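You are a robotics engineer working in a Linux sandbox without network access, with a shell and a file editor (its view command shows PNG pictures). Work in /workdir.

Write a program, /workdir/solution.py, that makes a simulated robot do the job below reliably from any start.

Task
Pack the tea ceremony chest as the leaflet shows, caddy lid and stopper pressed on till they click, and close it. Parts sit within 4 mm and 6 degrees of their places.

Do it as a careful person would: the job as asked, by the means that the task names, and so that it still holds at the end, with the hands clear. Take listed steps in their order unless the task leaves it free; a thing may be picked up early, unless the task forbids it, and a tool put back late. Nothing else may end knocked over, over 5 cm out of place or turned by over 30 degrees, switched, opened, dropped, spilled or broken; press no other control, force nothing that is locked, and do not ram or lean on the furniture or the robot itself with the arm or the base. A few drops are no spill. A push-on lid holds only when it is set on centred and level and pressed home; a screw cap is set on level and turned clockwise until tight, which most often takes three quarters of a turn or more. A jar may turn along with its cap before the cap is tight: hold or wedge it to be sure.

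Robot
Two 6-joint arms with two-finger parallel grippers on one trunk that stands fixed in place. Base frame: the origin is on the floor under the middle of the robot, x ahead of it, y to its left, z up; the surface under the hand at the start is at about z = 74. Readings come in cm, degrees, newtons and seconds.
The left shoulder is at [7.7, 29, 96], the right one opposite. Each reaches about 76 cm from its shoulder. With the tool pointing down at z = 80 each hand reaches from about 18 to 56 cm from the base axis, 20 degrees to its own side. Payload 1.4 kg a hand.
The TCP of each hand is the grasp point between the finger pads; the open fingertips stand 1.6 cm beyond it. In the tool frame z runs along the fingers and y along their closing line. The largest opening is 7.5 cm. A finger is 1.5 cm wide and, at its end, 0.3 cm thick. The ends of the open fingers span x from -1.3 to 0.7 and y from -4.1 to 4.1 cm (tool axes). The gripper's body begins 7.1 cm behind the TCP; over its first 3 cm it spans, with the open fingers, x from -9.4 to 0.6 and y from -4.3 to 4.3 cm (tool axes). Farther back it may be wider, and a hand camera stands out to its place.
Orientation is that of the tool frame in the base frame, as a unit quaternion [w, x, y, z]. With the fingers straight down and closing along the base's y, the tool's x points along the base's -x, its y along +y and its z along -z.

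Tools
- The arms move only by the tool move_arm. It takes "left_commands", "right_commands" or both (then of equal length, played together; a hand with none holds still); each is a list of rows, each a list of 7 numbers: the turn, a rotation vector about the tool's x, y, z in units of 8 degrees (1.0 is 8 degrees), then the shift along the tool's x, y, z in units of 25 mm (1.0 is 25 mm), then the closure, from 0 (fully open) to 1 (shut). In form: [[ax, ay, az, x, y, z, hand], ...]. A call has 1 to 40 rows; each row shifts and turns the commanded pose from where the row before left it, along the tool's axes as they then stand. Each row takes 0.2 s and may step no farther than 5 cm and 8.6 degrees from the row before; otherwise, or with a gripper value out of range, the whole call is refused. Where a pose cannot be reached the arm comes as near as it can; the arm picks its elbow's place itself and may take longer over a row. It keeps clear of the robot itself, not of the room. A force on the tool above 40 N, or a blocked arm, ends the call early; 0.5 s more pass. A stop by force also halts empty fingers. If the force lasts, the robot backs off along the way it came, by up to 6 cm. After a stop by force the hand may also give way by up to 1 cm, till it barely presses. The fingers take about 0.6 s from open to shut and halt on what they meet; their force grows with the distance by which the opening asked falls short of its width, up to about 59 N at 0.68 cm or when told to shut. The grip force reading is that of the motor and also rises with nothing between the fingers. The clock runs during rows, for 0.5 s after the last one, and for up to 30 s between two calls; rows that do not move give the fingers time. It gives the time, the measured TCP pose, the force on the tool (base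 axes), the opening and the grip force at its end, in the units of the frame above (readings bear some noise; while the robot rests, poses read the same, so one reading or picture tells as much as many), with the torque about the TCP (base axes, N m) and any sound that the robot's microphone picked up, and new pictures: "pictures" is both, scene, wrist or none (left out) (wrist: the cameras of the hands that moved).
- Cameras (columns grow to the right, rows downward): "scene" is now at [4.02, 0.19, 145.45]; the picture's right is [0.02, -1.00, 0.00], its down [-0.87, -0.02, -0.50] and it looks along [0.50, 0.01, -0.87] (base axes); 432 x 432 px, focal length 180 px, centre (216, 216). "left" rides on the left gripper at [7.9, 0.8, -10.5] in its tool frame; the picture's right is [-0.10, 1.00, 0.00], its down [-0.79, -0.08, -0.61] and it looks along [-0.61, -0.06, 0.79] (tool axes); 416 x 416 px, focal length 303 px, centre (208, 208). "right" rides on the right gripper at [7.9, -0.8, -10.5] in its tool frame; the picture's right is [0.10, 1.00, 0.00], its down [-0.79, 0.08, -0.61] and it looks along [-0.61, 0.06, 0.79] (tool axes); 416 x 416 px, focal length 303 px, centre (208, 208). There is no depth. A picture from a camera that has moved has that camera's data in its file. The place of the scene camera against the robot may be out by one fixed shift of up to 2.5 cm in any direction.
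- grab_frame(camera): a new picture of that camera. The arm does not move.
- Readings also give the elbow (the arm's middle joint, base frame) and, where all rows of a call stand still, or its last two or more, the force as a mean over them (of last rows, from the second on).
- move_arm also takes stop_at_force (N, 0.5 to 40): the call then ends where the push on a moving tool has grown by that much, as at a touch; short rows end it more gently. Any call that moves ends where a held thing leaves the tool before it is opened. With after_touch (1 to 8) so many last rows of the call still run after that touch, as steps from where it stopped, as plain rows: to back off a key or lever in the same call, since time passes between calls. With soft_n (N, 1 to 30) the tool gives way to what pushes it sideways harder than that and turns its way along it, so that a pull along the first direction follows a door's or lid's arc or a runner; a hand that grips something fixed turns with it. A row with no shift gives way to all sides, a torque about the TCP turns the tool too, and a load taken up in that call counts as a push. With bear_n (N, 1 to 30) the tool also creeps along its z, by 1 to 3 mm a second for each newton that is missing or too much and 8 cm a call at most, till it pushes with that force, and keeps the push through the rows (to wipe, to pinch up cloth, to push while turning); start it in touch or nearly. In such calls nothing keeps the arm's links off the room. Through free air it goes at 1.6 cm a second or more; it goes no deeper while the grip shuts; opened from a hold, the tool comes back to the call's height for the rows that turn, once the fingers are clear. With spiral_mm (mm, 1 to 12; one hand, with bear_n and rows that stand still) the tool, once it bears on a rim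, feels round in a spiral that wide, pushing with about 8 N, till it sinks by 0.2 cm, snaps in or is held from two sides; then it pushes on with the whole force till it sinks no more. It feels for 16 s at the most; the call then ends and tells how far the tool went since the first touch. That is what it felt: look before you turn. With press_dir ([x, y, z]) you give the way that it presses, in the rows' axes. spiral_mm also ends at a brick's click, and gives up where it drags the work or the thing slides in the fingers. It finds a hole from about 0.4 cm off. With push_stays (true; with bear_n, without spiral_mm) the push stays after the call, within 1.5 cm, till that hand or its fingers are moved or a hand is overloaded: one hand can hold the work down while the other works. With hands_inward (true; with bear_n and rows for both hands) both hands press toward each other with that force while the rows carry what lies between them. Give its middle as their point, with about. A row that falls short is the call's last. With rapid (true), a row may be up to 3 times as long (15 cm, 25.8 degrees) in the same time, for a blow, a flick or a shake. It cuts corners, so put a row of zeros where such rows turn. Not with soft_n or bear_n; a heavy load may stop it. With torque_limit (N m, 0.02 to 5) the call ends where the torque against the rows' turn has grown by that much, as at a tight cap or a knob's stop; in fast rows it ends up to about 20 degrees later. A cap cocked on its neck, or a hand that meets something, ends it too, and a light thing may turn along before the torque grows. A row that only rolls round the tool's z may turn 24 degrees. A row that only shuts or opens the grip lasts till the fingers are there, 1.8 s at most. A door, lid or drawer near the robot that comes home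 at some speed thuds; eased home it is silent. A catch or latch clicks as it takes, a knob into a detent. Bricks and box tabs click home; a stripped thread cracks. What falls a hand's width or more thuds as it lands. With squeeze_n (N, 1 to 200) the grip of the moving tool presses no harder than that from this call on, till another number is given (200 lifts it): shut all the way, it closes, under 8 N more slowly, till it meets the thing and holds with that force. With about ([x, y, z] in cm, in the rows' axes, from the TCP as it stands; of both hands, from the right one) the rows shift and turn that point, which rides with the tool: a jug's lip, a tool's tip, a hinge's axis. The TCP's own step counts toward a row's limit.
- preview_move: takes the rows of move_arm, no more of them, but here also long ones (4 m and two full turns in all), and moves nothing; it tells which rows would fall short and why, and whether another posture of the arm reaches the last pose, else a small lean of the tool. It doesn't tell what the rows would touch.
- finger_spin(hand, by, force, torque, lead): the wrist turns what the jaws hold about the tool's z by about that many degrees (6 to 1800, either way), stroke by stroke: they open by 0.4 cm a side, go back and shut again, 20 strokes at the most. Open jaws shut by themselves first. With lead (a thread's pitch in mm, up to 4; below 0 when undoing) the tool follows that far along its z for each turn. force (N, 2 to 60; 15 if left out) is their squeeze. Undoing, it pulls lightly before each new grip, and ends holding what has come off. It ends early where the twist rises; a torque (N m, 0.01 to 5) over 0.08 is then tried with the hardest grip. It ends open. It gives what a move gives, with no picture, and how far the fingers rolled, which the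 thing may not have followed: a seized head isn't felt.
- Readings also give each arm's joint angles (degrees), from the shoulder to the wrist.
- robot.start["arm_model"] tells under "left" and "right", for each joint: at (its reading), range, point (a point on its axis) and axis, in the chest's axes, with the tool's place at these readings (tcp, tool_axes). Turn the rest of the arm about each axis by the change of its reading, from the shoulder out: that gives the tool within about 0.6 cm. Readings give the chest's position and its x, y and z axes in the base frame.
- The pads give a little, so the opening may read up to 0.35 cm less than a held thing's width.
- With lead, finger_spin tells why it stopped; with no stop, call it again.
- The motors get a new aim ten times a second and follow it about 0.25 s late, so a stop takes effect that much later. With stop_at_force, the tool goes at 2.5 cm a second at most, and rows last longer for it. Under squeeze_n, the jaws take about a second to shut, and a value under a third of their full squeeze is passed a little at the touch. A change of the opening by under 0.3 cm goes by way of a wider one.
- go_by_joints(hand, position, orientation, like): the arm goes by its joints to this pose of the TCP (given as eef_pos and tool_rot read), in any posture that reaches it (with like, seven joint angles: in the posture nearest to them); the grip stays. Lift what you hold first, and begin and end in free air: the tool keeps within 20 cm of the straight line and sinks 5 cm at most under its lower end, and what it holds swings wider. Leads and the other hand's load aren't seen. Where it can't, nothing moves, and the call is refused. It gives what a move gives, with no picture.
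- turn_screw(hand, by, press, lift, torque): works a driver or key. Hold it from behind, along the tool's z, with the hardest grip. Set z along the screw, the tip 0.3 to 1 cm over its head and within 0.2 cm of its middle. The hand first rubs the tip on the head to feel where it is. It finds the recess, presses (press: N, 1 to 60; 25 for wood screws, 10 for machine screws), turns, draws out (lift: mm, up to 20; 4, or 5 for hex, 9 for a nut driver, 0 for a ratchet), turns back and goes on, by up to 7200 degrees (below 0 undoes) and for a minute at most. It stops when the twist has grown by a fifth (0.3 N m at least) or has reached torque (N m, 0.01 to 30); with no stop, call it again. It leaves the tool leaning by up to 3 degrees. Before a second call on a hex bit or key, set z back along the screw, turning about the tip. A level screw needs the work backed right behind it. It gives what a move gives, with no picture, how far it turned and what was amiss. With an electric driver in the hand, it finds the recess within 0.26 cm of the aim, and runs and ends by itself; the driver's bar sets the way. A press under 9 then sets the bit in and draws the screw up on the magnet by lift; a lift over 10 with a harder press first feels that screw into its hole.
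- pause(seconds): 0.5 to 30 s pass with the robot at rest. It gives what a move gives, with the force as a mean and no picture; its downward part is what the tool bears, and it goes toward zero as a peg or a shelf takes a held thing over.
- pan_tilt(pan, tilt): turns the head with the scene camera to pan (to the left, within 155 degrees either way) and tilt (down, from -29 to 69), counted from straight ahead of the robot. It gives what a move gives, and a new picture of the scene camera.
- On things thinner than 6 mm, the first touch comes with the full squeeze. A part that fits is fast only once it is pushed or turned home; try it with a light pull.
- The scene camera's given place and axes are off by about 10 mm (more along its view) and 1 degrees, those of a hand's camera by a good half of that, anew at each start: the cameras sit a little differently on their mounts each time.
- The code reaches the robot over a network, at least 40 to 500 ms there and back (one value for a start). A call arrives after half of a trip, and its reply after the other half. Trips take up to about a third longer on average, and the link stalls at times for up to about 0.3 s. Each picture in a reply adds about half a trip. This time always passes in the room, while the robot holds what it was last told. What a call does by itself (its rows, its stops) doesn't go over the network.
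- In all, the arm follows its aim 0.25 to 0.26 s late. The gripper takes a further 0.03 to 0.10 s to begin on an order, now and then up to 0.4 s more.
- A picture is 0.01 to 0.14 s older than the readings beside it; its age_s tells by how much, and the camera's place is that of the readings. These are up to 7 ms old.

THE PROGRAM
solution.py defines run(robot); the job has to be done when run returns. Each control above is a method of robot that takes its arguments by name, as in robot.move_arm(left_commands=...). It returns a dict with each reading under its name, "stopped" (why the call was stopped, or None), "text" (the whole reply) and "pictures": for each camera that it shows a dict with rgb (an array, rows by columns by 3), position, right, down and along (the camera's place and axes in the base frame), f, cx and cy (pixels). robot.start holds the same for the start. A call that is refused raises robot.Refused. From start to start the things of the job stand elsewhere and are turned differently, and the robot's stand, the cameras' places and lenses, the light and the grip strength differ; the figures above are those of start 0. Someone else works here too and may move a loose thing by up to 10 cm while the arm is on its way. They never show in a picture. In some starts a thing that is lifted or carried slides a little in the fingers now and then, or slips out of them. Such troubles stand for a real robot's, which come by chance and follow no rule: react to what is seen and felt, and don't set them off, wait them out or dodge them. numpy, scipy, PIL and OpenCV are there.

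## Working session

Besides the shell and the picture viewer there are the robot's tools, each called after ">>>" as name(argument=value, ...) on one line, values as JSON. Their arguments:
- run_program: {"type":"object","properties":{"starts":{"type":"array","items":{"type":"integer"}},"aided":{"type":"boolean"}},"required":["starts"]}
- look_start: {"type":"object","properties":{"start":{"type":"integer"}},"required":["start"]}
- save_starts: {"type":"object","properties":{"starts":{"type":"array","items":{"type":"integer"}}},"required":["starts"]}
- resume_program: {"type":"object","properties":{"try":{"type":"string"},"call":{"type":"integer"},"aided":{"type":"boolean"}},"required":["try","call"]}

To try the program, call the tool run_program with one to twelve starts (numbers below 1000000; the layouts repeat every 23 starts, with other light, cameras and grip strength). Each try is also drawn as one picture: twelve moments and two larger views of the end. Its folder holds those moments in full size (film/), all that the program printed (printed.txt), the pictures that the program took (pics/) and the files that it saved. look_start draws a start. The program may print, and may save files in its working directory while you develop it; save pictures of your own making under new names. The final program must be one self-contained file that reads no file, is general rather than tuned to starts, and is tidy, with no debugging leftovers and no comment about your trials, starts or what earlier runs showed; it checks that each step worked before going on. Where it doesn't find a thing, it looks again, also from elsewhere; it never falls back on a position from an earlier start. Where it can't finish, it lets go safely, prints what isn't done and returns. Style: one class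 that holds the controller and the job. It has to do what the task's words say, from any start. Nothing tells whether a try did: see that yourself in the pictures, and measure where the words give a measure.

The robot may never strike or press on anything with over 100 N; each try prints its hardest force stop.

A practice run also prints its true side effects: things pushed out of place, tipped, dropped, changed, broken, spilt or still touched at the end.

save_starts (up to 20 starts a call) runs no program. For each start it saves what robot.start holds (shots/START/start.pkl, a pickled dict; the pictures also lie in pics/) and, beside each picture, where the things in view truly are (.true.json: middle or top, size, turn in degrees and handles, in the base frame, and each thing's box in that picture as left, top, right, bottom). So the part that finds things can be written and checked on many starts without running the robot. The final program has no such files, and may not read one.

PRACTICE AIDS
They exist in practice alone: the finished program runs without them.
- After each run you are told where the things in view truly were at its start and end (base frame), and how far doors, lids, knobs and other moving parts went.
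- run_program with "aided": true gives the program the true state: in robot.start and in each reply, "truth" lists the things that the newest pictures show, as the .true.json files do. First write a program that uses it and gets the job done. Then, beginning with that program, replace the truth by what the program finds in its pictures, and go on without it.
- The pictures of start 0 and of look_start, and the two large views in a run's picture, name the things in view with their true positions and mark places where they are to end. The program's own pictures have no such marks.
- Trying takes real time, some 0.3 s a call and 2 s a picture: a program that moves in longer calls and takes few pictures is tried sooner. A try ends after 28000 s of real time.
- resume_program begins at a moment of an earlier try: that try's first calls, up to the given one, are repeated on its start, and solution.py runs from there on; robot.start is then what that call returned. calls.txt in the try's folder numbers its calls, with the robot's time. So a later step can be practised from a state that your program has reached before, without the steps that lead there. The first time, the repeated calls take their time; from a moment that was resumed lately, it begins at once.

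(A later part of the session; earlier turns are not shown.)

```bash
cd /workdir; cat src/b_parts.py src/d_paths.py src/d_plans.py
```

```text
PARTS = {
    "board": part("green", block(17, 0, 1, stretch=20, looks=[(0, 0.99), (17, 1), (0, 1.01)]),
                  ring(1.0, 1.38, 1, 1.78, at=(-11.6, -17.05)), ring(0.62, 1.0, 1, 1.48, at=(-4.5, -32.6)), strict=0.95),
    "chest": part("wood", solid([(0, 0), (7.5, 0), (7.5, 8.6), (7.0, 8.6), (7.0, 0.62), (0, 0.62)], stretch=3.6),
                  ring(2.34, 2.74, 0.7, 1.22, at=(0, 5.2)), ring(2.09, 2.49, 0.7, 1.22, at=(3.3, -6.6)),
                  ring(1.99, 2.39, 0.7, 1.22, at=(-3.3, -7.0)), ring(1.39, 1.79, 0.7, 1.22, at=(-4.0, -1.8))),
    "tier": part("wood", solid([(0, 0), (6.85, 0), (6.85, 0.55), (7.5, 0.55), (7.5, 3.2), (6.9, 3.2), (6.9, 0.62),
                                (0, 0.62)], stretch=3.6), block(0.3, 0.7, 2.48, stretch=5.7),
                 *(ring(1.05, 1.35, 0.7, 1.12, at=(x, 0), stretch=7.6, gap=6) for x in (-3.6, 3.6))),
    "lid": part("wood", solid([(0, 0), (6.85, 0), (6.85, 0.95), (7.5, 0.95), (7.5, 1.2), (0, 1.2)], stretch=3.6),
                block(0.74, 1.2, 2.52, stretch=3.7)),
    "bowl": part("celadon", solid([(0, 0), (2.25, 0), (2.25, 0.7), (3.55, 1.35), (4.47, 2.6), (4.72, 4.0), (4.8, 5.4),
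                                   (4.74, 5.54), (4.6, 5.6), (4.46, 5.54), (4.4, 5.4), (4.3, 4.0), (4.0, 2.8),
                                   (3.3, 1.8), (2.9, 1.6), (0, 1.6)])),
    "pad": part("purple", block(2.1, 0, 0.88)),
    "jar": part("blue", solid([(0, 0), (1.9, 0), (1.88, 2.7), (1.54, 3.5), (1.0, 4.0), (1.0, 5.0), (0.67, 5.0),
                               (0.67, 0.3), (0, 0.3)])),
    "caddy": part("red tea", solid([(0, 0), (1.64, 0), (2.08, 0.7), (2.28, 2.0), (2.3, 2.71), (1.95, 2.72),
                                    (1.63, 3.05), (1.63, 3.1), (0, 3.1)]), patches=ends("red", "tea", 3.1)),
    "cap": part("red", solid([(0, 0.6), (2.0, 0.6), (2.0, 0), (2.33, 0), (2.36, 1.0), (2.02, 1.64), (0.9, 1.88),
                              (0, 2.0)]), patches=ends("red", "red", 2.0)),
    "fan": part("orange", block(0.9, 0, 1.6, stretch=7.6), patches=[
        patch("wood straw" if x and y > 0 else "orange", (0.9 * x, y, 0.8 + 0.8 * z), (0, 1.6, 0), (x, 0, z))
        for y in (-5.5, 5.5) for x, z in ((1, 0), (-1, 0), (0, 1), (0, -1))]),
    "holder": part("pink", solid([(0, 0), (1.31, 0), (1.3, 3.96), (0.99, 3.96), (0.99, 0.6), (0.8, 0.4), (0, 0.4)])),
    "case": part("brown", solid([(0, 0), (0.66, 0), (0.86, 0.22), (0.86, 1.44), (0.66, 1.66), (0, 1.66)], stretch=7.57),
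                 block(0.66, 1.5, 1.69, stretch=0.87, looks=[(0, 1.68), (0.66, 1.69), (0, 1.7)])),
    "tube": part("black grey", solid([(0, 0), (1.99, 0), (1.99, 5.0), (1.69, 5.0), (1.69, 0.6), (1.5, 0.4), (0, 0.4)]),
                 patches=ends("grey", "black", 5.0)),
    "whisk": part("straw", solid([(0, 0), (1.0, 0), (1.35, 0.35), (1.5, 0.95), (1.35, 1.9), (0.9, 3.5), (0.89, 6.8),
                                  (0, 6.8)]), strict=0.15),
    "stopper": part("straw", solid([(0, 0), (0.55, 0), (0.55, 0.68), (0.88, 0.68), (0.89, 2.2), (0, 2.2)])),
    "linen": part("white", block(0.86, 0, 6.0), strict=0.12),
}

# The wooden boxes, each with the height of its upper rim.
RIMS = {"chest": 8.6, "tier": 3.2, "lid": 1.2}

# Parts that are the same either way up.
REVERSIBLE = ("pad", "linen")

# Marks on top that tell which way round a part lies: their y, and their shade in millimetre cells
# as seen from the robot.  They are the fan's rivet and the writing on the case.
MARKS = {
    "fan": (7.5, ["########", "###++###", "##.  .##", "#+    +#", "#+    +#", "##.  .##", "###++###", "########"]),
    "case": (0.0, ["   .++..++.  .+ .+    ", "  .+######+..+#++#++. ", "    +####.  +####++++ ",
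                   "    .####+   +###. .+ ", "  .+######+..###++.++ ", "  .+######+.+##+..+++ ",
                   "   .++###+. +#+   .++ ", "   .++++++. .++   .++ ", "   ..++. ..  .+  .++. "]),
}


# ---------------------------------------------------------------------------------- paths

WIDE = 7.5
OPEN_HAND = hand_balls(WIDE)
SQUEEZE = 30.0
ARM_GAP = 2.8

# Friction holds a joint within a band round its command: half the band's width with no load, how
# little is known of its two edges, and how unevenly a moving joint comes to rest at an edge.
BAND = np.array([0.23, 0.18, 0.08, 0.4, 0.42, 0.38]) * DEG
BAND_DOUBT = (np.multiply.outer(np.square([0.08, 0.3, 0.3, 0.35, 0.2, 0.15]), [[1, 1], [1, 1]])
              + np.multiply.outer(np.square([0.06, 0.2, 0.12, 0.12, 0.1, 0.1]), [[1, -1], [-1, 1]])) * DEG ** 2
LANDING = np.array([0.05, 0.12, 0.1, 0.13, 0.13, 0.15]) * DEG

# N m for each radian that a joint is held off its command.
STIFFNESS = np.array([80.0, 80, 80, 10, 10, 10])

# Hand poses for looking over the table: bearing (inward), radius, height, heading, pitch.
LOOKOUTS = [(30, 38, 97, 0, 5), (45, 26, 96, 0, 0), (0, 23, 96, 0, 0), (-42, 25, 96, 0, 0),
            (-28, 45, 96, 0, 12), (-4, 46, 96, 0, 13), (20, 47, 96, 0, 15), (36, 49, 96, 0, 19),
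            (12, 44, 95, 75, 12), (-25, 44, 95, 85, 10), (-25, 30, 95, 90, 10), (20, 36, 95, -85, 15)]


def from_polar(hand, bearing, radius, height, heading, pitch, roll=0.0):
    """A tool pose given round the shoulder; the heading counts from the bearing."""
    x, y, _ = shoulder(hand)
    return aim((x + radius * np.cos(bearing), y + radius * np.sin(bearing), height), bearing + heading, pitch, roll)


def to_polar(hand, T):
    x, y, _ = T[:3, 3] - shoulder(hand)
    bearing = np.arctan2(y, x)
    return np.array([bearing, np.hypot(x, y), T[2, 3], wrap(yaw_of(T) - bearing),
                     np.arctan2(-T[2, 0], -T[2, 2]), np.arcsin(T[2, 1])])


def lookout(hand, index):
    bearing, radius, height, heading, pitch = LOOKOUTS[index % len(LOOKOUTS)]
    inward = -SIDE[hand] * DEG
    return from_polar(hand, bearing * inward, radius, height, heading * inward, pitch * DEG)


def parked(hand, outward=15):
    return from_polar(hand, SIDE[hand] * outward * DEG, 27, 96, 0, 10 * DEG)


def read_state(reply, before):
    """Motor angles, the side of its play that each joint is on, and the openings."""
    state = Record(q={}, play={}, strains={}, opening={hand: reply[hand + "_grip_width"] for hand in SIDE})
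    for hand in SIDE:
        q = np.delete(reply[hand + "_joint angles"], 2) * DEG
        tool, _, twists = forward(hand, q)
        lever = (adjoint(pose(-tool[:3, 3])) @ twists)[:3]
        finer = np.linalg.solve(lever @ lever.T + 60 * np.eye(3), reply[hand + "_eef_pos"] - tool[:3, 3])
        state.q[hand] = q + lever.T @ finer
        state.play[hand] = np.zeros(6) if before is None else np.clip(
            before.play[hand] + (state.q[hand] - before.q[hand]) / (0.2 * DEG), -1, 1)
        state.strains[hand] = strains(hand, state.q[hand], state.play[hand])
    return state


def paced(hand, path, speed=1.0):
    """A joint path cut into rows: gentle at both ends, and up to speed times a full row between."""
    path = np.asarray(path)
    tools = [forward(hand, q)[0] for q in path]
    steps = np.array([twist_of(inverse(a) @ b) for a, b in zip(tools, tools[1:])])
    turns = np.maximum(norm(steps[:, 3:]), 0.8 * abs(np.diff(path, axis=0)).max(1))
    gone = np.r_[0, np.cumsum(np.maximum(norm(steps[:, :3]) / 4.5, turns / (7.8 * DEG)) + 1e-6)]
    fine = np.linspace(0, gone[-1], 200)
    rate = np.minimum(speed, np.sqrt(0.003 + np.minimum(0.6 * fine, 0.3 * (gone[-1] - fine))))
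    clock = np.cumsum(gone[-1] / len(fine) / rate)
    marks = np.interp(np.linspace(0, clock[-1], int(clock[-1]) + 2)[1:], clock, fine)
    return list(np.array([np.interp(marks, gone, joint) for joint in path.T]).T)


def rows_between(hand, path, opening):
    """Rows for move_arm that lead the commanded pose along a joint path."""
    tools, rows = [forward(hand, q)[0] for q in path], []
    for here, goal in zip(tools, tools[1:]):
        whole = twist_of(inverse(here) @ goal)
        for left in range(int(max(norm(whole[:3]) / 4.95, norm(whole[3:]) / (8.5 * DEG))) + 1, 0, -1):
            step = twist_of(inverse(here) @ goal) / left
            rows.append(np.r_[step[3:] / (8 * DEG), step[:3] / 2.5, np.clip(1 - opening / WIDE, 0, 1)].tolist())
            here = here @ nudge(step)
    return rows


def cheapest_step(effect, error, doubt):
    """The joint steps that mend most of an error, given that each joint that moves lands a little off.

    The columns of effect tell what each joint does; doubt holds its scatter going down and going up.
    """
    best, least = np.zeros(6), error @ error
    for choice in range(1, 64):
        moving = (choice >> np.arange(6)) % 2
        columns = effect * moving
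        step = np.linalg.solve(columns.T @ columns + 100 * np.eye(6), columns.T @ error)
        cost = ((columns @ step - error) ** 2).sum() + ((columns * np.where(step < 0, *doubt)) ** 2).sum()
        if cost < least:
            best, least = step, cost
    return best


# ---------------------------------------------------------------------------------- grips

# The middle of the rounded end of a finger, and its very tip, in tool axes.
PAD = np.array([0.05, 0.0, 0.85])
TIP = np.array([0.25, 0.0, 1.58])

# Where the pads may take each part: distance from its middle, height, width there, and a price.
# A box that is taken by its wall is only slid along.
SPOTS = {
    "chest": [(7.25, 7.0, 0.5, 0)],
    "tier": [(0, 1.7, 0.6, 0), (7.2, 2.1, 0.6, 0)],
    "lid": [(0, 2.2, 1.5, 0)],
    "fan": [(0, 1.05, 1.8, 0), (0, 1.5, 1.8, 2)],
    "case": [(0, 1.05, 1.8, 0), (0, 1.5, 1.8, 2)],
    "bowl": [(4.55, 4.7, 0.45, 0)],
    "pad": [(0, 0.97, 4.2, 0)],
    "caddy": [(0, 2.3, 4.6, 0)],
    "cap": [(0, 1.0, 4.6, 0)],
    "stopper": [(0, 1.7, 1.78, 0)],
    "jar": [(0, 4.75, 2.0, 0.2), (0, 2.0, 3.76, 0), (0, 1.1, 3.76, 0.3)],
    "tube": [(0, 4.4, 3.96, 0.4), (0, 3.7, 3.96, 0), (0, 2.5, 3.96, 0), (0, 1.1, 3.96, 0.4)],
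    "holder": [(0, 3.3, 2.6, 0.2), (0, 2.4, 2.6, 0), (0, 1.1, 2.6, 0.4)],
    "whisk": [(0, 5.75, 1.8, 0), (0, 4.4, 1.8, 0), (0, 1.1, 3.0, 1.0)],
    "linen": [(0, 4.8, 1.72, 0), (0, 3.0, 1.72, 0)],
}

# How much wider than a part the fingers must be able to open.
SLACK = 0.7


@lru_cache(None)
def symmetries(name):
    """The turns that leave a part as it was."""
    count = 36 if PARTS[name].round else 2 if name in ("tier", "lid") else 1
    turns = [yawed(2 * np.pi * k / count) for k in range(count)]
    return np.array(turns + [turned_over(name, T, (np.pi, 0, 0)) for T in turns if name in REVERSIBLE])


@lru_cache(None)
def grips(name, sliding):
    """All ways to hold a part, to carry it or to slide it: tool poses in the part's frame, with their widths and prices."""
    shape, ways = PARTS[name], []
    for out, height, width, price in (spot for spot in SPOTS[name] if (spot[0] > 7) == sliding):
        balls, spot = hand_balls(width + SLACK), (0, out, height) if shape.round else (-out, 0, height)
        for roll in (0, 90, -90) if name in MARKS else (0,):
            for heading in (0, 180) if name == "bowl" else (0,) if shape.round else (-90, 90):
                for pitch in range(-60, 150 if shape.round else 50, 5):
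                    tool = (turned_over(name, np.eye(4), (0, roll * DEG, 0))
                            @ aim(spot, heading * DEG, pitch * DEG) @ pose(-PAD))
                    if (distance(name, np.eye(4), apply(tool, balls[:, :3])) > balls[:, 3] + 0.05).all():
                        ways.append((tool, width, price + np.interp(pitch, (-20, 0, 15, 25, 85), (2, 0.8, 0, 0, 1))))
    tools, widths, prices = map(np.array, zip(*ways))
    return Record(tools=tools, widths=widths, prices=prices)


def gaps(tools, balls, parts):
    """How far balls that ride on the tool are from the table, from some parts and from the robot's stand."""
    points = apply(tools, balls[:, :3])
    return np.minimum(clearance(points, parts), np.maximum(points[..., 0] - 21, points[..., 2] - 85)) - balls[:, 3]


def way_out(tool):
    """The steepest way up along which the fingers pass what lies between them."""
    return unit(UP - tool[2, 1] * tool[:3, 1])


def rise_for(name, T, parts):
    """How far a part must go straight up from a pose to be clear of all that is close round it."""
    points = apply(T, PARTS[name].points)
    tops = [apply(where, PARTS[other].points)[:, 2].max() for other, where in parts.items()
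            if distance(other, where, points).min() < 2.5]
    return max([4.5] + [top + 1.5 - points[:, 2].min() for top in tops])


def free_map(parts, reserved):
    """For each cell of the map, its distance from all parts, from some kept areas and from the board's edge."""
    free = np.ones(MAP_SHAPE, np.uint8)
    areas = [apply(T, body.edges[:, :3]) for name, T in parts.items() for body in PARTS[name].solids[name == "board":]]
    for area in areas + reserved:
        cv2.fillConvexPoly(free, cv2.convexHull(map_pixels(area).round().astype(np.int32)), 0)
    return MAP_CELL * cv2.distanceTransform(free, cv2.DIST_L2, 5)


def map_pixels(points):
    return ((points[..., :2] - MAP_CORNER) / MAP_CELL)[..., ::-1]


def free_spots(name, turn, parts, reserved, near, count):
    """Points, well apart, on bare level ground where a part that is turned like this has room."""
    board, shape = parts["board"], PARTS[name]
    spots = apply(board, np.mgrid[-15:14:2, -55:56:1, 0:1].reshape(3, -1).T)
    outline = np.vstack([size * (shape.points[::2] - shape.middle) for size in (0.3, 0.65, 1)]) @ turn[:3, :3].T
    points = spots[:, None] + outline
    off_board = (abs(apply(inverse(board), points)[..., :2]) - PARTS["board"].high[:2]).max(-1)
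    room = np.minimum(sample(free_map(parts, reserved), map_pixels(points)).min(1),
                      1 + np.maximum(off_board.min(1), -off_board.max(1)))
    spots[:, 2] = ground(board, spots)
    worth, chosen = np.minimum(room, 4.5) - 0.06 * norm(spots[:, :2] - near), []
    for spot in spots[[k for k in np.argsort(-worth) if room[k] > 1.5]]:
        if len(chosen) < count and all(norm(spot - other) > 8 for other in chosen):
            chosen.append(spot)
    return chosen


def stages(name, T, parts, reserved):
    """Ways to set a part down for a new grip, the plain ones first: where it is let go and where it comes to rest."""
    shape, yaws = PARTS[name], [yawed(yaw_of(parts["board"]) + 45 * DEG * k) for k in range(8)]
    turns = [(turn, turn) for turn in yaws[:1 if shape.round else 4 if name in RIMS else 8]]
    if tilt_of(T) > 60 * DEG:
        turns += [(turn @ T, turn @ T) for turn in yaws] if shape.round else [
            (turn @ pose(turn=(0, (rest + lean) * DEG, 0)), turn @ pose(turn=(0, rest * DEG, 0)))
            for turn in yaws[::2] for rest, lean in ((0, 32), (0, -32), (90, 32))]

    def standing(turn, spot):
        middle = about_middle(name, spot, turn)
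        return shifted(middle, UP * (spot[2] - apply(middle, shape.points)[:, 2].min() + 0.05))

    own = np.copysign(28, T[1, 3])
    return [(standing(let_go, spot + 0.45 * UP * (let_go[2, 2] != rest[2, 2])), standing(rest, spot))
            for let_go, rest in turns for side, count in ((own, 4), (-own, 1))
            for spot in free_spots(name, rest, parts, reserved, (40, side), count + 4 * (shape.round and rest[2, 2] > 0.9))]


def misfit(name, T, goal):
    """How far a part's middle is from where another pose has it, and by what angle it is off."""
    middle = PARTS[name].middle
    if PARTS[name].round:
        angle = tilt_of(inverse(goal) @ T)
        angle = min(angle, np.pi - angle) if name in REVERSIBLE else angle
    else:
        angle = min(norm(twist_of(inverse(goal @ turn) @ T)[3:]) for turn in symmetries(name))
    return norm(apply(T, middle) - apply(goal, middle)), angle


def raised(hand, q, height):
    """Joint angles like q, but lifted at the shoulder till the tool is about that high."""
    for _ in range(25):
        if forward(hand, q)[0][2, 3] < height:
            q = np.clip(q + np.array([0, -2, 0, 2, 0, 0]) * DEG, JOINT_LOW + 2 * DEG, JOINT_HIGH - 2 * DEG)
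    return q


def rounded(corners):
    """A path through some corners, which it cuts a little."""
    path = np.vstack([np.linspace(a, b, 12) for a, b in zip(corners, corners[1:])])
    for _ in range(8):
        path[1:-1] = (path[:-2] + path[1:-1] + path[2:]) / 3
    return path


# The leaflet's steps: what each part goes into, where, and how far it slides in at the end.
PLACES = {
    "tube": ("chest", (3.3, -6.6, 0.62), 0.6),
    "bowl": ("chest", (0, 5.2, 0.62), 0.6),
    "holder": ("chest", (-4.0, -1.8, 0.62), 0.6),
    "jar": ("chest", (-3.3, -7.0, 0.62), 0.6),
    "stopper": ("jar", (0, 0, 4.32), 0.68),
    "pad": ("bowl", (0, 0, 1.6), 0),
    "whisk": ("tube", (0, 0, 0.4), 4.6),
    "caddy": ("bowl", (0, 0, 2.48), 0),
    "linen": ("holder", (0, 0, 0.4), 3.6),
    "cap": ("caddy", (0, 0, 2.7), 0.5),
    "tier": ("chest", (0, 0, 8.05), 0.55),
    "fan": ("tier", (-3.6, 0, 0.62), 0.5),
    "case": ("tier", (3.6, 0, 0.62), 0.5),
    "lid": ("tier", (0, 0, 2.5), 0.7),
}
CLICKING = ("stopper", "cap")

# Offsets at which a part is tried on its seat.
DITHER = np.array([[0, 0, 0]] * 2 + [size * yawed(2.4 * k)[:3, 0] for k, size in enumerate(np.linspace(0.1, 0.2, 8))])

# Where the hands reach the open boxes well: within some distance of a point.
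WORK_SPOTS = {"chest": ((39.0, -2.0), 0.0), "tier": ((6.0, 30.0), 45.0)}
```

```bash
cd /workdir; cat src/e_class.py src/f_belief.py src/f_seeing.py
```

```text
# How little is known at first about each kind of strain, joint by joint, and how much is left over.
STRAIN_DOUBT = np.array([[0.6, 0.7, 0.7, 2.0, 1.7, 2.4], [0.1, 0, 0, 0.15, 0.12, 0.12],
                         [0, 0.05, 0.08, 0.5, 0.5, 0.5], [0, 0, 0, 0.15, 0.15, 0.15]]) * DEG
STRAIN_USUAL = np.outer([0, -0.13, -0.02, -0.13, 0], np.ones(6)) * DEG
DRIFT = 0.12 * DEG


class Packer:
    """Drives both arms, keeps track of the parts and does the job."""

    def __init__(self, robot):
        self.robot = robot
        self.state = read_state(robot.start, None)
        self.covariance = np.zeros((0, 0))
        self.arms = {hand: Record(command=self.state.q[hand], leads=np.zeros((6, 2)), opening=WIDE,
                                  doubt=BAND_DOUBT, lost=True, sliding=False, errors=STRAIN_USUAL.copy(),
                                  slot=self.new_slot(np.r_[STRAIN_DOUBT.ravel(), np.full(6, DRIFT)]))
                     for hand in SIDE}
        self.nodes, self.gains, self.reserved, self.done = {}, {}, [], []
        self.box, self.clicks, self.landings = "chest", 0, dict.fromkeys(PLACES, 0)
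        self.missing, self.chest_left_at = set(), np.zeros(2)
        for hand in SIDE:
            self.put(hand + " base", pose(shoulder(hand), (0, -0.7 * DEG, 0)) @ pose(-shoulder(hand)))
            self.loosen(hand + " base", (1.2, 0.5, 0.4), (0.3 * DEG, 0.5 * DEG, 0), pose(shoulder(hand)))
            mount = inverse(forward(hand, self.state.q[hand])[0]) @ camera_pose(robot.start["pictures"][hand])
            self.put(hand + " camera", self.at(hand) @ mount, hand)
            self.loosen(hand + " camera", (0.35, 0.35, 0.7), 0.35 * DEG)

    # ---------------------------------------------------------------------------- belief
    # One Kalman filter holds the errors of both arms and the poses of all cameras and parts.
    # Each pose is kept relative to what carries it: a hand, another part, or the room (None).

    def new_slot(self, sigmas):
        first = len(self.covariance)
        self.covariance = np.pad(self.covariance, (0, len(sigmas)))
        self.covariance[first:, first:] = np.diag(sigmas ** 2)
        return slice(first, first + len(sigmas))

    def note(self, reply):
        self.advance(read_state(reply, self.state))
        sounds = reply.get("heard") or ""
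        self.clicks += sounds.count("snap") - sounds.count("pop")
        return reply

    def advance(self, state):
        """Pass on to other readings; the farther an arm went, the less of its drift is known."""
        before, self.state = self.state, state
        for hand, arm in self.arms.items():
            keep = np.exp(-abs(self.state.q[hand] - before.q[hand]).max() / (30 * DEG))
            drift = np.arange(arm.slot.stop - 6, arm.slot.stop)
            arm.errors[-1] *= keep
            self.covariance[drift] *= keep
            self.covariance[:, drift] *= keep
            self.covariance[drift, drift] += (1 - keep ** 2) * DRIFT ** 2

    def locate(self, name):
        """A pose in the base frame, and its twist for each of the filter's unknowns."""
        slope = np.zeros((6, len(self.covariance)))
        if name is None:
            return np.eye(4), slope
        if name in SIDE:
            causes = np.vstack([self.state.strains[name], np.ones(6)])
            T, _, twists = forward(name, self.state.q[name] + (causes * self.arms[name].errors).sum(0))
            base, slope = self.locate(name + " base")
            slope[:, self.arms[name].slot] = adjoint(base) @ np.hstack([twists * cause for cause in causes])
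            return base @ T, slope
        node = self.nodes[name]
        T, slope = self.locate(node.parent)
        slope[:, node.slot] = adjoint(T @ node.local)
        return T @ node.local, slope

    def at(self, name):
        return self.locate(name)[0]

    def motor_joints(self, hand, T):
        """The motor angles that truly bring the tool to a pose."""
        q, errors = joints_for(hand, inverse(self.at(hand + " base")) @ T), self.arms[hand].errors
        return q - (strains(hand, q, self.state.play[hand]) * errors[:-1]).sum(0) - errors[-1]

    def body(self, hand, q=None, fingers=False):
        """Balls that cover an arm at its present motor angles, or at others."""
        balls = arm_balls(hand, (self.state.q[hand] if q is None else q) + self.arms[hand].errors[0],
                          hand_balls(self.state.opening[hand]) if fingers else HAND_BALLS)
        return np.c_[apply(self.at(hand + " base"), balls[:, :3]), balls[:, 3]]

    def relation(self, name, reference):
        """How each unknown moves a thing, in its own axes, against another."""
        T, slope = self.locate(name)
        return adjoint(inverse(T)) @ (slope - self.locate(reference)[1])

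    def put(self, name, T, parent=None):
        """Take a thing to be exactly at a pose, carried by parent."""
        slot = self.nodes[name].slot if name in self.nodes else self.new_slot(np.zeros(6))
        self.nodes[name] = Record(parent=parent, local=inverse(self.at(parent)) @ T, slot=slot)
        self.covariance[slot] = self.covariance[:, slot] = 0

    def attach(self, name, parent):
        """Hand a thing over to another carrier, keeping all that is known of its pose."""
        node, change = self.nodes[name], np.eye(len(self.covariance))
        change[node.slot] = self.relation(name, parent)
        self.covariance = change @ self.covariance @ change.T
        node.parent, node.local = parent, inverse(self.at(parent)) @ self.at(name)

    def loosen(self, name, shift, turn, frame=None):
        """Allow that a thing has moved by about so much, in the axes of a frame or in its own."""
        slot = self.nodes[name].slot
        self.covariance[slot, slot] += scatter(shift, turn, None if frame is None else inverse(self.at(name)) @ frame)

    def update(self, slope, information, pull, trust=0.9):
        """Take in a fit.  It may be a mismatch, so it never removes all of the doubt."""
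        across = self.covariance @ slope.T
        gain = across @ inverse(np.eye(6) + information @ (slope @ across + FIT_FLOOR))
        step = gain @ pull
        self.covariance -= trust * gain @ information @ across.T
        self.covariance = (self.covariance + self.covariance.T) / 2
        for arm in self.arms.values():
            arm.errors += step[arm.slot].reshape(-1, 6)
        for node in self.nodes.values():
            node.local = node.local @ nudge(step[node.slot])

    def lose(self, name, why):
        """Break off a step, and have a part looked for anew."""
        self.missing.add(name)
        raise RuntimeError("the %s %s" % (name, why))

    def parts(self, *without):
        return {name: self.at(name) for name in PARTS if name in self.nodes and name not in without}

    def contents(self, carrier):
        direct = [name for name in PARTS if name in self.nodes and self.nodes[name].parent == carrier]
        return direct + [inner for name in direct for inner in self.contents(name)]

    def held(self, hand):
        return next(iter(self.contents(hand)), None)

    # ---------------------------------------------------------------------------- seeing

    def views_of(self, reply):
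        return [self.aligned(make_view(hand, reply["pictures"][hand], self.state))
                for hand in SIDE if hand in (reply.get("pictures") or {})]

    def aligned(self, view):
        """A view with its pose, colours and mask of the robot as they are now believed to have been."""
        self.advance(view.state)
        view.pose, view.gains = self.at(view.camera), self.gains.get(view.hand, view.gains)
        mask_robot(view, {hand: (self.at(hand), self.body(hand)) for hand in SIDE})
        return view

    def calibrate(self, view):
        """Find how a hand's camera sits from the outline of the fingers."""
        whole = Record(**{**vars(self.aligned(view)), "clear": view.frame})
        slope, tool = self.relation(view.hand, view.camera), self.at(view.hand)
        guesses = [np.r_[depth * (inverse(tool) @ view.pose)[:3, 2], 0, 0, 0] for depth in (-1.4, -0.7, 0, 0.7, 1.4)]
        fits = [fit(view.hand, finger_edges(view.state.opening[view.hand]), tool @ nudge(guess),
                    slope @ self.covariance @ slope.T + FIT_FLOOR, [whole], {}) for guess in guesses]
        guess, found = max(zip(guesses, fits), key=lambda pair: pair[1].match)
        self.update(slope, found.information, found.pull + found.information @ guess, 0.98)

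    def track(self, name, view):
        """Refine a part's pose in a view, if that shows it well."""
        slope, view.pose = self.relation(name, view.camera), self.at(view.camera)
        found = fit(name, PARTS[name].edges, self.at(name), slope @ self.covariance @ slope.T + FIT_FLOOR,
                    [view], self.parts())
        if found and found.count >= 14 and found.surprise < 6:
            if found.match > (0.7 if found.share < 0.25 and found.count < 60 else 0.2 if name == "board" else 0.46):
                self.update(slope, found.information, found.pull)
                view.pose = self.at(view.camera)

    def review(self, views, names):
        """Go through earlier views again and fit these parts in each."""
        now = self.state
        for view in views:
            self.aligned(view)
            for name in names:
                self.track(name, view)
        self.advance(now)

    def find_board(self, reply):
        view = make_view("scene", reply["pictures"]["scene"], self.state)
        mask_robot(view, {hand: (self.at(hand), self.body(hand)) for hand in SIDE})
        view.gains = white_balance([view])
        guesses = rectangle_guesses("board", [view], [100 * likeness(view.rgb * view.gains, ["green"])], TABLE + 1)
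        if guesses and colour_shares("board", shifted(guesses[0], -UP), [view], {})[0] > 0.2:
            self.put("board", shifted(guesses[0], -UP))
            self.loosen("board", (1.5, 1.5, 0), (0, 0, 2 * DEG))
        return "board" in self.nodes

    def candidates(self, name, views, near=None, within=16):
        """Fits of a part in some views, anywhere on the table or near a point; the best one first."""
        if name in RIMS:
            fits = box_fits(name, views, self.parts(name, *self.contents(name)), self.parts().get(name))
        else:
            wanted = (abs(MAP_POINTS - self.at("board")[:2, 3] - (5, 0)) < (28, 62)).all(-1)
            fits = small_fits(name, views, self.parts(name), wanted & (near is None or norm(MAP_POINTS - near[:2]) < within))
        return sorted((found for found in fits if found.score > 0.2), key=lambda found: -found.score)

    def accept(self, name, fits, least):
        """Take up the best of some fits, if it is good enough."""
        good = [found for found in fits if found.score > least]
        if good:
            self.missing.discard(name)
            self.rest(name, max(good, key=lambda found: found.score).pose)
        return bool(good)

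    def rest(self, name, T):
        """Take a part to lie loose at about this pose, and quite upright if it is nearly so on level ground."""
        shape, board = PARTS[name], self.at("board")
        if name in REVERSIBLE and T[2, 2] < 0:
            T = turned_over(name, T, (np.pi, 0, 0))
        if name in RIMS and T[0, 0] < 0:
            T = T @ yawed(np.pi)
        floor = ground(board, apply(T, 0.7 * shape.points[shape.points[:, 2] < 0.1]))
        if tilt_of(T) < (7 if shape.round else 2) * DEG and np.ptp(floor) == 0 and abs(T[2, 3] - floor[0]) < 0.35:
            self.put(name, yawed(yaw_of(T), (*apply(T, shape.middle)[:2], floor[0])), "board")
            self.loosen(name, (0.25, 0.25, 0.04), (0.3 * DEG, 0.3 * DEG, DEG))
        else:
            self.put(name, T, "board")
            self.shake(name, 0.25)

    def shake(self, name, by):
        """Allow that a part has moved and turned by about so much; in a hand it stays between the pads."""
        shape, carrier = PARTS[name], self.nodes[name].parent
        if carrier in SIDE:
            self.loosen(name, by * np.array([0.6, 0.07, 0.6]), by * np.array([0.07, 0.35, 0.07]), self.at(carrier) @ pose(PAD))
        else:
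            size = shape.high - shape.middle
            self.loosen(name, by, 0.6 * by / np.sqrt(size @ size - size ** 2), self.at(name) @ pose(shape.middle))

    def look(self, *hands):
        """Fresh views from some hands; the board shows where their cameras truly are."""
        views = [view for hand in hands for view in self.views_of(self.robot.grab_frame(camera=hand))]
        for view in views:
            self.track("board", view)
        return views

    def confirm(self, name, views):
        """Follow a part in fresh views, also if it has moved a little.  False: not there; None: out of sight."""
        shape, T, known, slot = PARTS[name], self.at(name), self.parts(name), self.nodes[name].slot
        kept, best = self.covariance[slot, slot].copy(), None
        for by in (0, 0.4, 1.2):
            self.shake(name, by)
            slopes = [self.relation(name, view.camera) for view in views]
            fits = [fit(name, shape.edges, T, slope @ self.covariance @ slope.T + FIT_FLOOR, [view], known)
                    for slope, view in zip(slopes, views)]
            self.covariance[slot, slot] = kept
            counts = np.array([found.count if found else 0 for found in fits])
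            hits = counts * [found.match if found else 0 for found in fits]
            match = hits.sum() / (counts.sum() + 6) - 0.1 * np.sqrt(by)
            if best is None or match > best[0]:
                best = match, by, np.argsort(-hits)
            if match > 0.64:
                break
        match, by, order = best
        if match < 0.4:
            return None if counts.sum() < 25 else False
        self.shake(name, by)
        for k in order:
            self.track(name, views[k])
        if name in MARKS and self.nodes[name].parent not in SIDE:
            self.check_mark(name, views)
        return True

    def check_mark(self, name, views):
        """Take a part to lie another way round if its mark clearly shows that."""
        known, old = self.parts(name), self.at(name)
        new = right_way_round(name, old, views, known)
        if mark_strength(name, new, views, known) > max(0.6, mark_strength(name, old, views, known) + 0.12):
            self.rest(name, new)

    def tour(self):
        """Lead both hands over the table and collect their views."""
        views = []
        for step in range(len(LOOKOUTS)):
            goals = {hand: joints_for(hand, lookout(hand, step + 3 * (hand == "left"))) for hand in SIDE}
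            reply = self.follow({hand: paced(hand, np.linspace(self.state.q[hand], goal, 12))
                                 for hand, goal in goals.items()}, pictures="wrist")
            views += self.views_of(reply)
            for arm in self.arms.values():
                arm.opening = WIDE
        return views

    def survey(self):
        """Look the table over; learn the errors of the cameras and arms, and where the parts lie."""
        views = self.views_of(self.robot.start)
        for hand, arm in self.arms.items():
            self.anchor(hand)
            arm.opening = 3.0
        views += self.tour()
        self.follow({hand: paced(hand, np.linspace(self.state.q[hand], joints_for(hand, parked(hand, 65)), 12))
                     for hand in SIDE})
        if not any(self.find_board(self.note(self.robot.pan_tilt(pan=pan, tilt=tilt)))
                   for pan, tilt in ((0, 60), (0, 50), (15, 60), (-15, 60))):
            raise RuntimeError("the work board is not in sight")
        self.make_map(views)
        for name in PARTS:
            if name not in self.nodes and not self.examine(name, views):
                self.search(name)

    def make_map(self, views):
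        self.gains = {hand: white_balance([view for view in views if view.hand == hand]) for hand in SIDE}
        now = self.state
        for view in views[:4]:
            self.calibrate(view)
        self.advance(now)
        doubt = self.covariance.copy()
        self.review(views, ["board"])
        for name in ("board", *RIMS):
            if name == "board" or self.accept(name, self.candidates(name, views), 0.4):
                self.covariance[:len(doubt)] = self.covariance[:, :len(doubt)] = 0
                self.covariance[:len(doubt), :len(doubt)] = 0.1 * doubt
                self.review(views, list(self.parts())[::-1])
        for name in PARTS:
            if name not in self.nodes:
                self.accept(name, self.candidates(name, views), SURE)

    def inspect(self, name, point, within):
        """Views from three sides of where a part may lie, within some distance of a point."""
        views, spread = [], min(within + max(PARTS[name].radius - 6, 0), 12)
        distances = min(15 + 2 * spread, 31) + np.array([0, 5, 10])
        for _ in range(3):
            for hand in sorted(SIDE, key=lambda hand: norm(point - shoulder(hand))):
                eyes = [view.pose[:3, 3] for view in views]
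                if not self.held(hand) and self.watch(hand, point + directions(40) * (spread, spread, 0), name, distances, eyes):
                    views += self.look(hand)
                    break
        self.review(views, list(self.parts(name)))
        return views

    def examine(self, name, views, near=None):
        """Find a part in some views, with a close look at each place that leaves doubt."""
        fits = []
        for found in self.candidates(name, views, near)[:3]:
            point = apply(found.pose, PARTS[name].middle)
            fits += [found] if found.score > SURE else self.candidates(name, self.inspect(name, point, 2), point, 7)
            if self.accept(name, fits, SURE):
                return True
        return self.accept(name, fits, 0.36 if name in RIMS else 0.42)

    def search(self, name):
        """Find a part that is not where it was: near that place first, then all over the table."""
        if name in self.nodes:
            near = np.r_[self.at(name)[:2, 3], TABLE + 3]
            if self.examine(name, self.inspect(name, near, 9), near):
                return
        for hand in SIDE:
            if self.held(hand):
                self.set_aside(hand)
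            self.travel(hand, lookout(hand, 2))
        views = self.tour()
        self.review(views, list(self.parts(name)))
        if not self.examine(name, views):
            raise RuntimeError("the %s is nowhere to be seen" % name)
```

```bash
cd /workdir; cat src/g_motion.py src/h_plan.py
```

```text
    # ---------------------------------------------------------------------------- motion

    def anchor(self, hand):
        """Give an arm in free air a known command again, by an absolute move to where it is."""
        arm, q = self.arms[hand], self.state.q[hand]
        T = forward(hand, q)[0]
        turn = twist_of(T)[3:]
        quaternion = np.r_[np.cos(norm(turn) / 2), unit(turn) * np.sin(norm(turn) / 2)]
        with suppress(self.robot.Refused):
            self.note(self.robot.go_by_joints(hand=hand, position=T[:3, 3].tolist(), orientation=quaternion.tolist(),
                                              like=np.insert(q / DEG, 2, 0).tolist()))
            arm.command, arm.lost = q, False

    def send(self, commands, **options):
        """Play a list of joint commands for each of the given hands."""
        rows = {hand: rows_between(hand, [self.arms[hand].command, *path], self.arms[hand].opening)
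                for hand, path in commands.items()}
        length, starts = max(map(len, rows.values())), {hand: self.at(hand)[:3, 3] for hand in SIDE}
        for own in rows.values():
            own += [[0.0] * 6 + own[-1][6:]] * (length - len(own))
        for first in range(0, length, 40):
            reply = self.note(self.robot.move_arm(**{hand + "_commands": own[first:first + 40]
                                                     for hand, own in rows.items()}, **options))
            short = bool(reply["stopped"]) or any("out of reach" in key for key in reply)
            if short:
                break
        for hand, path in commands.items():
            arm = self.arms[hand]
            arm.command = self.state.q[hand] if short else path[-1]
            arm.lost |= short
        for hand, arm in self.arms.items():
            name = self.held(hand)
            if name and self.state.opening[hand] < max(arm.width - 0.6, 0.3 * arm.width):
                back = (starts[hand] - self.at(hand)[:3, 3]) * (1, 1, 0)
                self.put(name, shifted(self.at(name), back * 5 / max(norm(back), 10)), "board")
                self.lose(name, "slipped out of the fingers")
        if short:
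            raise RuntimeError("an arm was stopped on its way")
        return reply

    def leads(self, hand, q):
        """How far each joint's command must be ahead of it to move it down, and to move it up."""
        load = strains(hand, q, 0)[2]
        return np.outer([-1, 1], BAND + 0.07 * DEG * abs(load)) + 0.025 * DEG * load + self.arms[hand].leads.T

    def follow(self, paths, free=True, rest=0, **options):
        """Move through lists of motor angles, commanding each joint ahead by its friction."""
        commands, ways, before = {}, {}, self.state.q
        for hand, path in paths.items():
            commands[hand], way = [], np.zeros(6)
            for q, step in zip(path, np.diff([before[hand], *path], axis=0)):
                way = np.where(abs(step) > 0.02 * DEG, np.sign(step), way * (step * way > 0))
                down, up = self.leads(hand, q)
                commands[hand].append(q + (up + down) / 2 + way * (up - down) / 2)
            commands[hand] += commands[hand][-1:] * rest
            ways[hand] = way
        reply = self.send(commands, **options)
        for hand in paths:
            self.learn_friction(hand, ways[hand], self.state.q[hand] - before[hand], free)
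        return reply

    def learn_friction(self, hand, way, gone, free):
        """After a move in free air, note how far behind its command each joint came to rest."""
        arm, q = self.arms[hand], self.state.q[hand]
        keep = np.exp(-0.02 - abs(gone).max() / (60 * DEG))
        arm.leads, arm.doubt = keep * arm.leads, keep ** 2 * arm.doubt + (1 - keep ** 2) * BAND_DOUBT
        for j, misses in enumerate((arm.command - q - self.leads(hand, q)).T):
            slid = abs(gone[j]) > 0.15 * DEG and abs(gone).max() < 4 * DEG
            edge = int((gone[j] if slid else way[j] or misses.sum()) > 0)
            if free and (slid or way[j] or misses.prod() > 0):
                gain = arm.doubt[j, edge] / (arm.doubt[j, edge, edge] + LANDING[j] ** 2)
                arm.leads[j] += gain * misses[edge]
                arm.doubt[j] -= np.outer(gain, arm.doubt[j, edge])

    def levers(self, hand, point):
        """How each joint shifts a point of the tool and turns the tool, in base axes."""
        tool, _, twists = forward(hand, self.state.q[hand])
        return adjoint(pose(-apply(tool, point))) @ twists

    def settle(self, hand, goal, point, tolerances, tries, slant=UP):
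        """Creep up on a tool pose till a point of the tool is close to its place: across a slant, along it, and in angle."""
        wanted = forward(hand, self.reach(hand, goal))[0]
        scale = np.diag(1 / np.repeat(tolerances, (2, 1, 2, 1)))
        scale[:2, 2] = -slant[:2] / tolerances[0]
        for _ in range(tries):
            q = self.state.q[hand]
            tool = forward(hand, q)[0]
            error = scale @ np.r_[apply(wanted, point) - apply(tool, point), twist_of(wanted @ inverse(tool))[3:]]
            doubt = np.sqrt(self.arms[hand].doubt.diagonal(0, 1, 2).T + LANDING ** 2)
            step = cheapest_step(scale @ self.levers(hand, point), error, 0.6 * doubt)
            if norm(error) < 1.5 or not step.any():
                break
            self.follow({hand: [q + 0.7 * step, q + step]}, rest=1)

    def reach(self, hand, T):
        q = self.motor_joints(hand, T)
        if joint_room(q) < 0.5 * DEG:
            raise RuntimeError("the %s hand cannot reach %s" % (hand, T[:3, 3].round()))
        return q

    def line(self, hand, *goals, speed=0.35, free=True):
        """Move the tool along straight lines through some poses."""
        path = [self.state.q[hand]]
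        for start, goal in zip((self.at(hand), *goals), goals):
            step = twist_of(inverse(start) @ goal)
            path += [self.reach(hand, start @ nudge(step * share)) for share in np.linspace(0, 1, 7)[1:]]
        self.make_way(hand, path[2::2], ARM_GAP - 0.8)
        self.follow({hand: paced(hand, path, speed)}, free, rest=1)

    def route(self, hand, goal):
        """The lowest arched joint path to a goal that keeps the hand and its load clear of the parts."""
        name, start, base = self.held(hand), self.state.q[hand], self.at(hand + " base")
        balls, parts, best = hand_balls(self.state.opening[hand]), self.parts(name), (-1.0, None)
        if name:
            balls = np.vstack([balls, np.pad(apply(self.nodes[name].local, PARTS[name].points), ((0, 0), (0, 1)))])
        for height in TABLE + np.arange(6, 37, 3):
            path = rounded([start, raised(hand, start, height), raised(hand, goal, height), goal])
            tools = np.array([base @ forward(hand, q + self.arms[hand].errors[0])[0] for q in path])
            away = norm(tools[:, None, :2, 3] - tools[[0, -1], :2, 3])
            room = np.minimum(gaps(tools, balls, parts), apply(tools, balls[:, :3])[..., 2] - TABLE - 7).min(1)
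            spare = (room - np.minimum(2.5, (room[[0, -1]] + 0.25 * away - 0.3).min(1))).min()
            best = max(best, (spare, path), key=lambda pair: pair[0])
            if spare >= 0:
                break
        if best[1] is None:
            raise RuntimeError("the %s hand has no free way" % hand)
        return best[1]

    def arm_gap(self, hand, path, others=()):
        """How near an arm comes, along a joint path, to the other one: as it stands, and at some other angles."""
        own, other = (np.vstack([arm_balls(arm, q, OPEN_HAND) for q in angles])
                      for arm, angles in ((hand, path), (OTHER[hand], [self.state.q[OTHER[hand]], *others])))
        return (cdist(own[:, :3], other[:, :3]) - own[:, 3:] - other[:, 3]).min()

    def make_way(self, hand, path, gap):
        """Park the other arm if it is idle and near a joint path of this one."""
        for outward in (15, 55):
            if not self.held(OTHER[hand]) and self.arm_gap(hand, path) < gap:
                self.park(OTHER[hand], outward)

    def travel(self, hand, T):
        """Take a hand over the parts to a pose."""
        if self.arms[hand].lost:
            self.anchor(hand)
        path = self.route(hand, self.reach(hand, T))
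        self.make_way(hand, path, ARM_GAP)
        self.follow({hand: paced(hand, path, 0.6 if self.held(hand) else 0.9)}, rest=1)
        self.anchor(hand)

    def park(self, hand, outward=15):
        """Swing an idle arm out to its own side, by the way that leaves it most room."""
        if self.arms[hand].lost:
            self.anchor(hand)
        q, goal = self.state.q[hand], joints_for(hand, parked(hand, outward))
        up, out = raised(hand, q, TABLE + 17) - q, np.eye(6)[0] * np.clip(goal[0] - q[0], -25 * DEG, 0)

        def room(path):
            tools = np.array([self.at(hand) @ inverse(forward(hand, q)[0]) @ forward(hand, step)[0] for step in path])
            return min(self.arm_gap(hand, path) - 1.5, gaps(tools, OPEN_HAND, self.parts()).min(), 2)

        paths = [rounded([q, q + first, q + up + out, goal]) for first in (up, up + out / 3, up + out, out / 3, out)]
        self.follow({hand: paced(hand, max(paths, key=lambda path: room(path[2:]) + room(path[6:])))})

    def set_opening(self, hand, opening):
        self.arms[hand].opening = min(opening, WIDE)
        self.send({hand: [self.arms[hand].command]}, squeeze_n=SQUEEZE)

    def relax(self, hand):
        """Take the strain off an arm that bears on something."""
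        self.send({hand: [self.state.q[hand]]})

    # -------------------------------------------------------------------------- planning

    def prices(self, hand, tools, opening, rise, parts, margin=0.05):
        """How awkward each of a stack of tool poses is: infinite if it, or the way up from it, cannot be had."""
        to_base = inverse(self.at(hand + " base"))
        q = np.array([joints_for(hand, to_base @ shifted(tools, height * UP)) for height in (0, rise)])
        room = joint_room(q - self.arms[hand].errors[0]).min(0)
        able = (room > 4 * DEG) & (tools[..., 2, 2] < -0.3)
        result = np.full(room.shape, np.inf)
        if able.any():
            tools, balls = tools[able], hand_balls(min(opening, WIDE))
            near = {name: T for name, T in parts.items() if distance(name, T, tools[:, :3, 3]).min() < 16}
            spare = gaps(tools, balls, near) - 0.05 * (-balls[:, 2]).clip(0)
            spare = np.array([spare[:, balls[:, 2] > 0.5].min(1), spare[:, balls[:, 2] < 0.5].min(1)])
            result[able] = (np.where(spare.min(0) > margin, 2.5 * ((1 - spare).clip(0) ** 2).sum(0), np.inf)
                            + 1.5 * (1 - room[able] / (25 * DEG)).clip(0) ** 2 + 2 * abs(tools[:, 2, 1])
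                            + 0.15 * abs(q[0][able] - self.state.q[hand]).max(-1) + 0.2 * abs(q[0][able][:, 5]))
        return result

    def options(self, name, T, ways):
        """The price of holding a part at a pose: by hand, by grip, and by the part's symmetries."""
        parts = self.parts(name)
        tools, rise = T @ symmetries(name) @ ways.tools[:, None], rise_for(name, T, parts)
        result = np.empty((2, *tools.shape[:2]))
        for k, hand in enumerate(SIDE):
            for width in set(ways.widths):
                result[k, ways.widths == width] = self.prices(hand, tools[ways.widths == width], width + SLACK, rise, parts)
        return result + ways.prices[:, None] / 2

    def plan(self, name, goals, sliding=False):
        """The first move on the cheapest way to bring a part to one of some poses, or None.

        Gives the hand, the tool's pose in the part's frame, the width there, and where to set the part down.
        """
        ways, targets, stops = grips(name, sliding), list(zip(goals, goals)), None
        sunk = np.clip(-clearance(apply(self.at(name), PARTS[name].points), self.parts(name)).min() + 0.07, 0, 0.4)
        here = self.options(name, shifted(self.at(name), sunk * UP), ways)
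        onward = [self.options(name, goal, ways).min(-1) for goal in goals]
        for _ in range(0 if sliding else 2):
            if (here.min(-1) + onward).min() < max(9, here.min() + np.min(onward) + 3):
                break
            stops = stops or [((let_go, rest), *[self.options(name, T, ways).min(-1) for T in (let_go, rest)[:1 + (name in MARKS)]])
                              for let_go, rest in stages(name, self.at(name), self.parts(name), self.reserved)]
            least = np.min(onward, 0)
            onward += [stop[1] + (stop[-1] + least).min() + 2 for stop in stops]
            targets += [stop[0] for stop in stops]
        total = here.min(-1) + onward
        target, side, way = np.unravel_index(total.argmin(), total.shape)
        if np.isfinite(total.min()):
            return Record(hand=list(SIDE)[side], tool=symmetries(name)[here[side, way].argmin()] @ ways.tools[way],
                          width=ways.widths[way], number=target, target=targets[target][0], rest=targets[target][1], last=target < len(goals),
                          sliding=sliding)

    def watch(self, hand, points, name, distances=(19, 23, 28, 34), eyes=(), others=()):
        """Bring a hand's camera to where it best sees some points of a part, from another side than some eyes.

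        The other arm may be about to pass through some joint angles; the first of them is the one to watch.
        """
        middle, parts = points.mean(0), self.parts(name)
        bearing, mount = to_polar(hand, pose(middle))[0], self.nodes[hand + " camera"].local
        tools = np.array([aim(middle, bearing + heading * DEG, pitch * DEG) @ pose(-apply(mount, far * np.array([aside, -0.17, 1])))
                          for heading in range(-100, 101, 20) for pitch in range(-30, 51, 10)
                          for far in distances for aside in (-0.3, 0, 0.3)])
        prices = 0.3 * self.prices(hand, tools, WIDE, 0, {})
        able = np.isfinite(prices) & (tools[:, 2, 3] > TABLE + 11)
        tools, places = tools[able], apply(tools[able], mount[:3, 3][None])
        sight, reach = unit(points - places), norm(points - places)
        other = self.body(OTHER[hand], *others[:1], fingers=True)
        offsets = other[:, :3] - places
        along = sight @ np.swapaxes(offsets, 1, 2)
        depth = along.clip(0, reach[..., None])
        blocked = (norm(offsets)[:, None] ** 2 + depth * (depth - 2 * along) < other[:, 3].clip(0.6) ** 2).any(-1)
        alike = np.max([unit(middle - places[:, 0]) @ unit(middle - eye) for eye in (middle, *eyes)], 0).clip(0.5)
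        prices = prices[able] + 3 * blocked.mean(1) + 0.04 * reach.mean(1) + 1.5 * alike
        best, least = None, np.inf
        for k in np.argsort(prices):
            if prices[k] > least - 0.1:
                break
            price = prices[k] + 3 * (hidden(points, places[k, 0], parts) & ~blocked[k]).mean()
            q = self.motor_joints(hand, tools[k])
            if (price < least and gaps(tools[k], OPEN_HAND, self.parts()).min() > 2.5
                    and self.arm_gap(hand, [q], others) > ARM_GAP + 0.5
                    and (not self.held(OTHER[hand]) or self.arm_gap(hand, self.route(hand, q)[2:]) > ARM_GAP - 0.5)):
                best, least = tools[k], price
        if best is not None:
            self.arms[hand].opening = WIDE
            self.travel(hand, best)
        return best is not None
```

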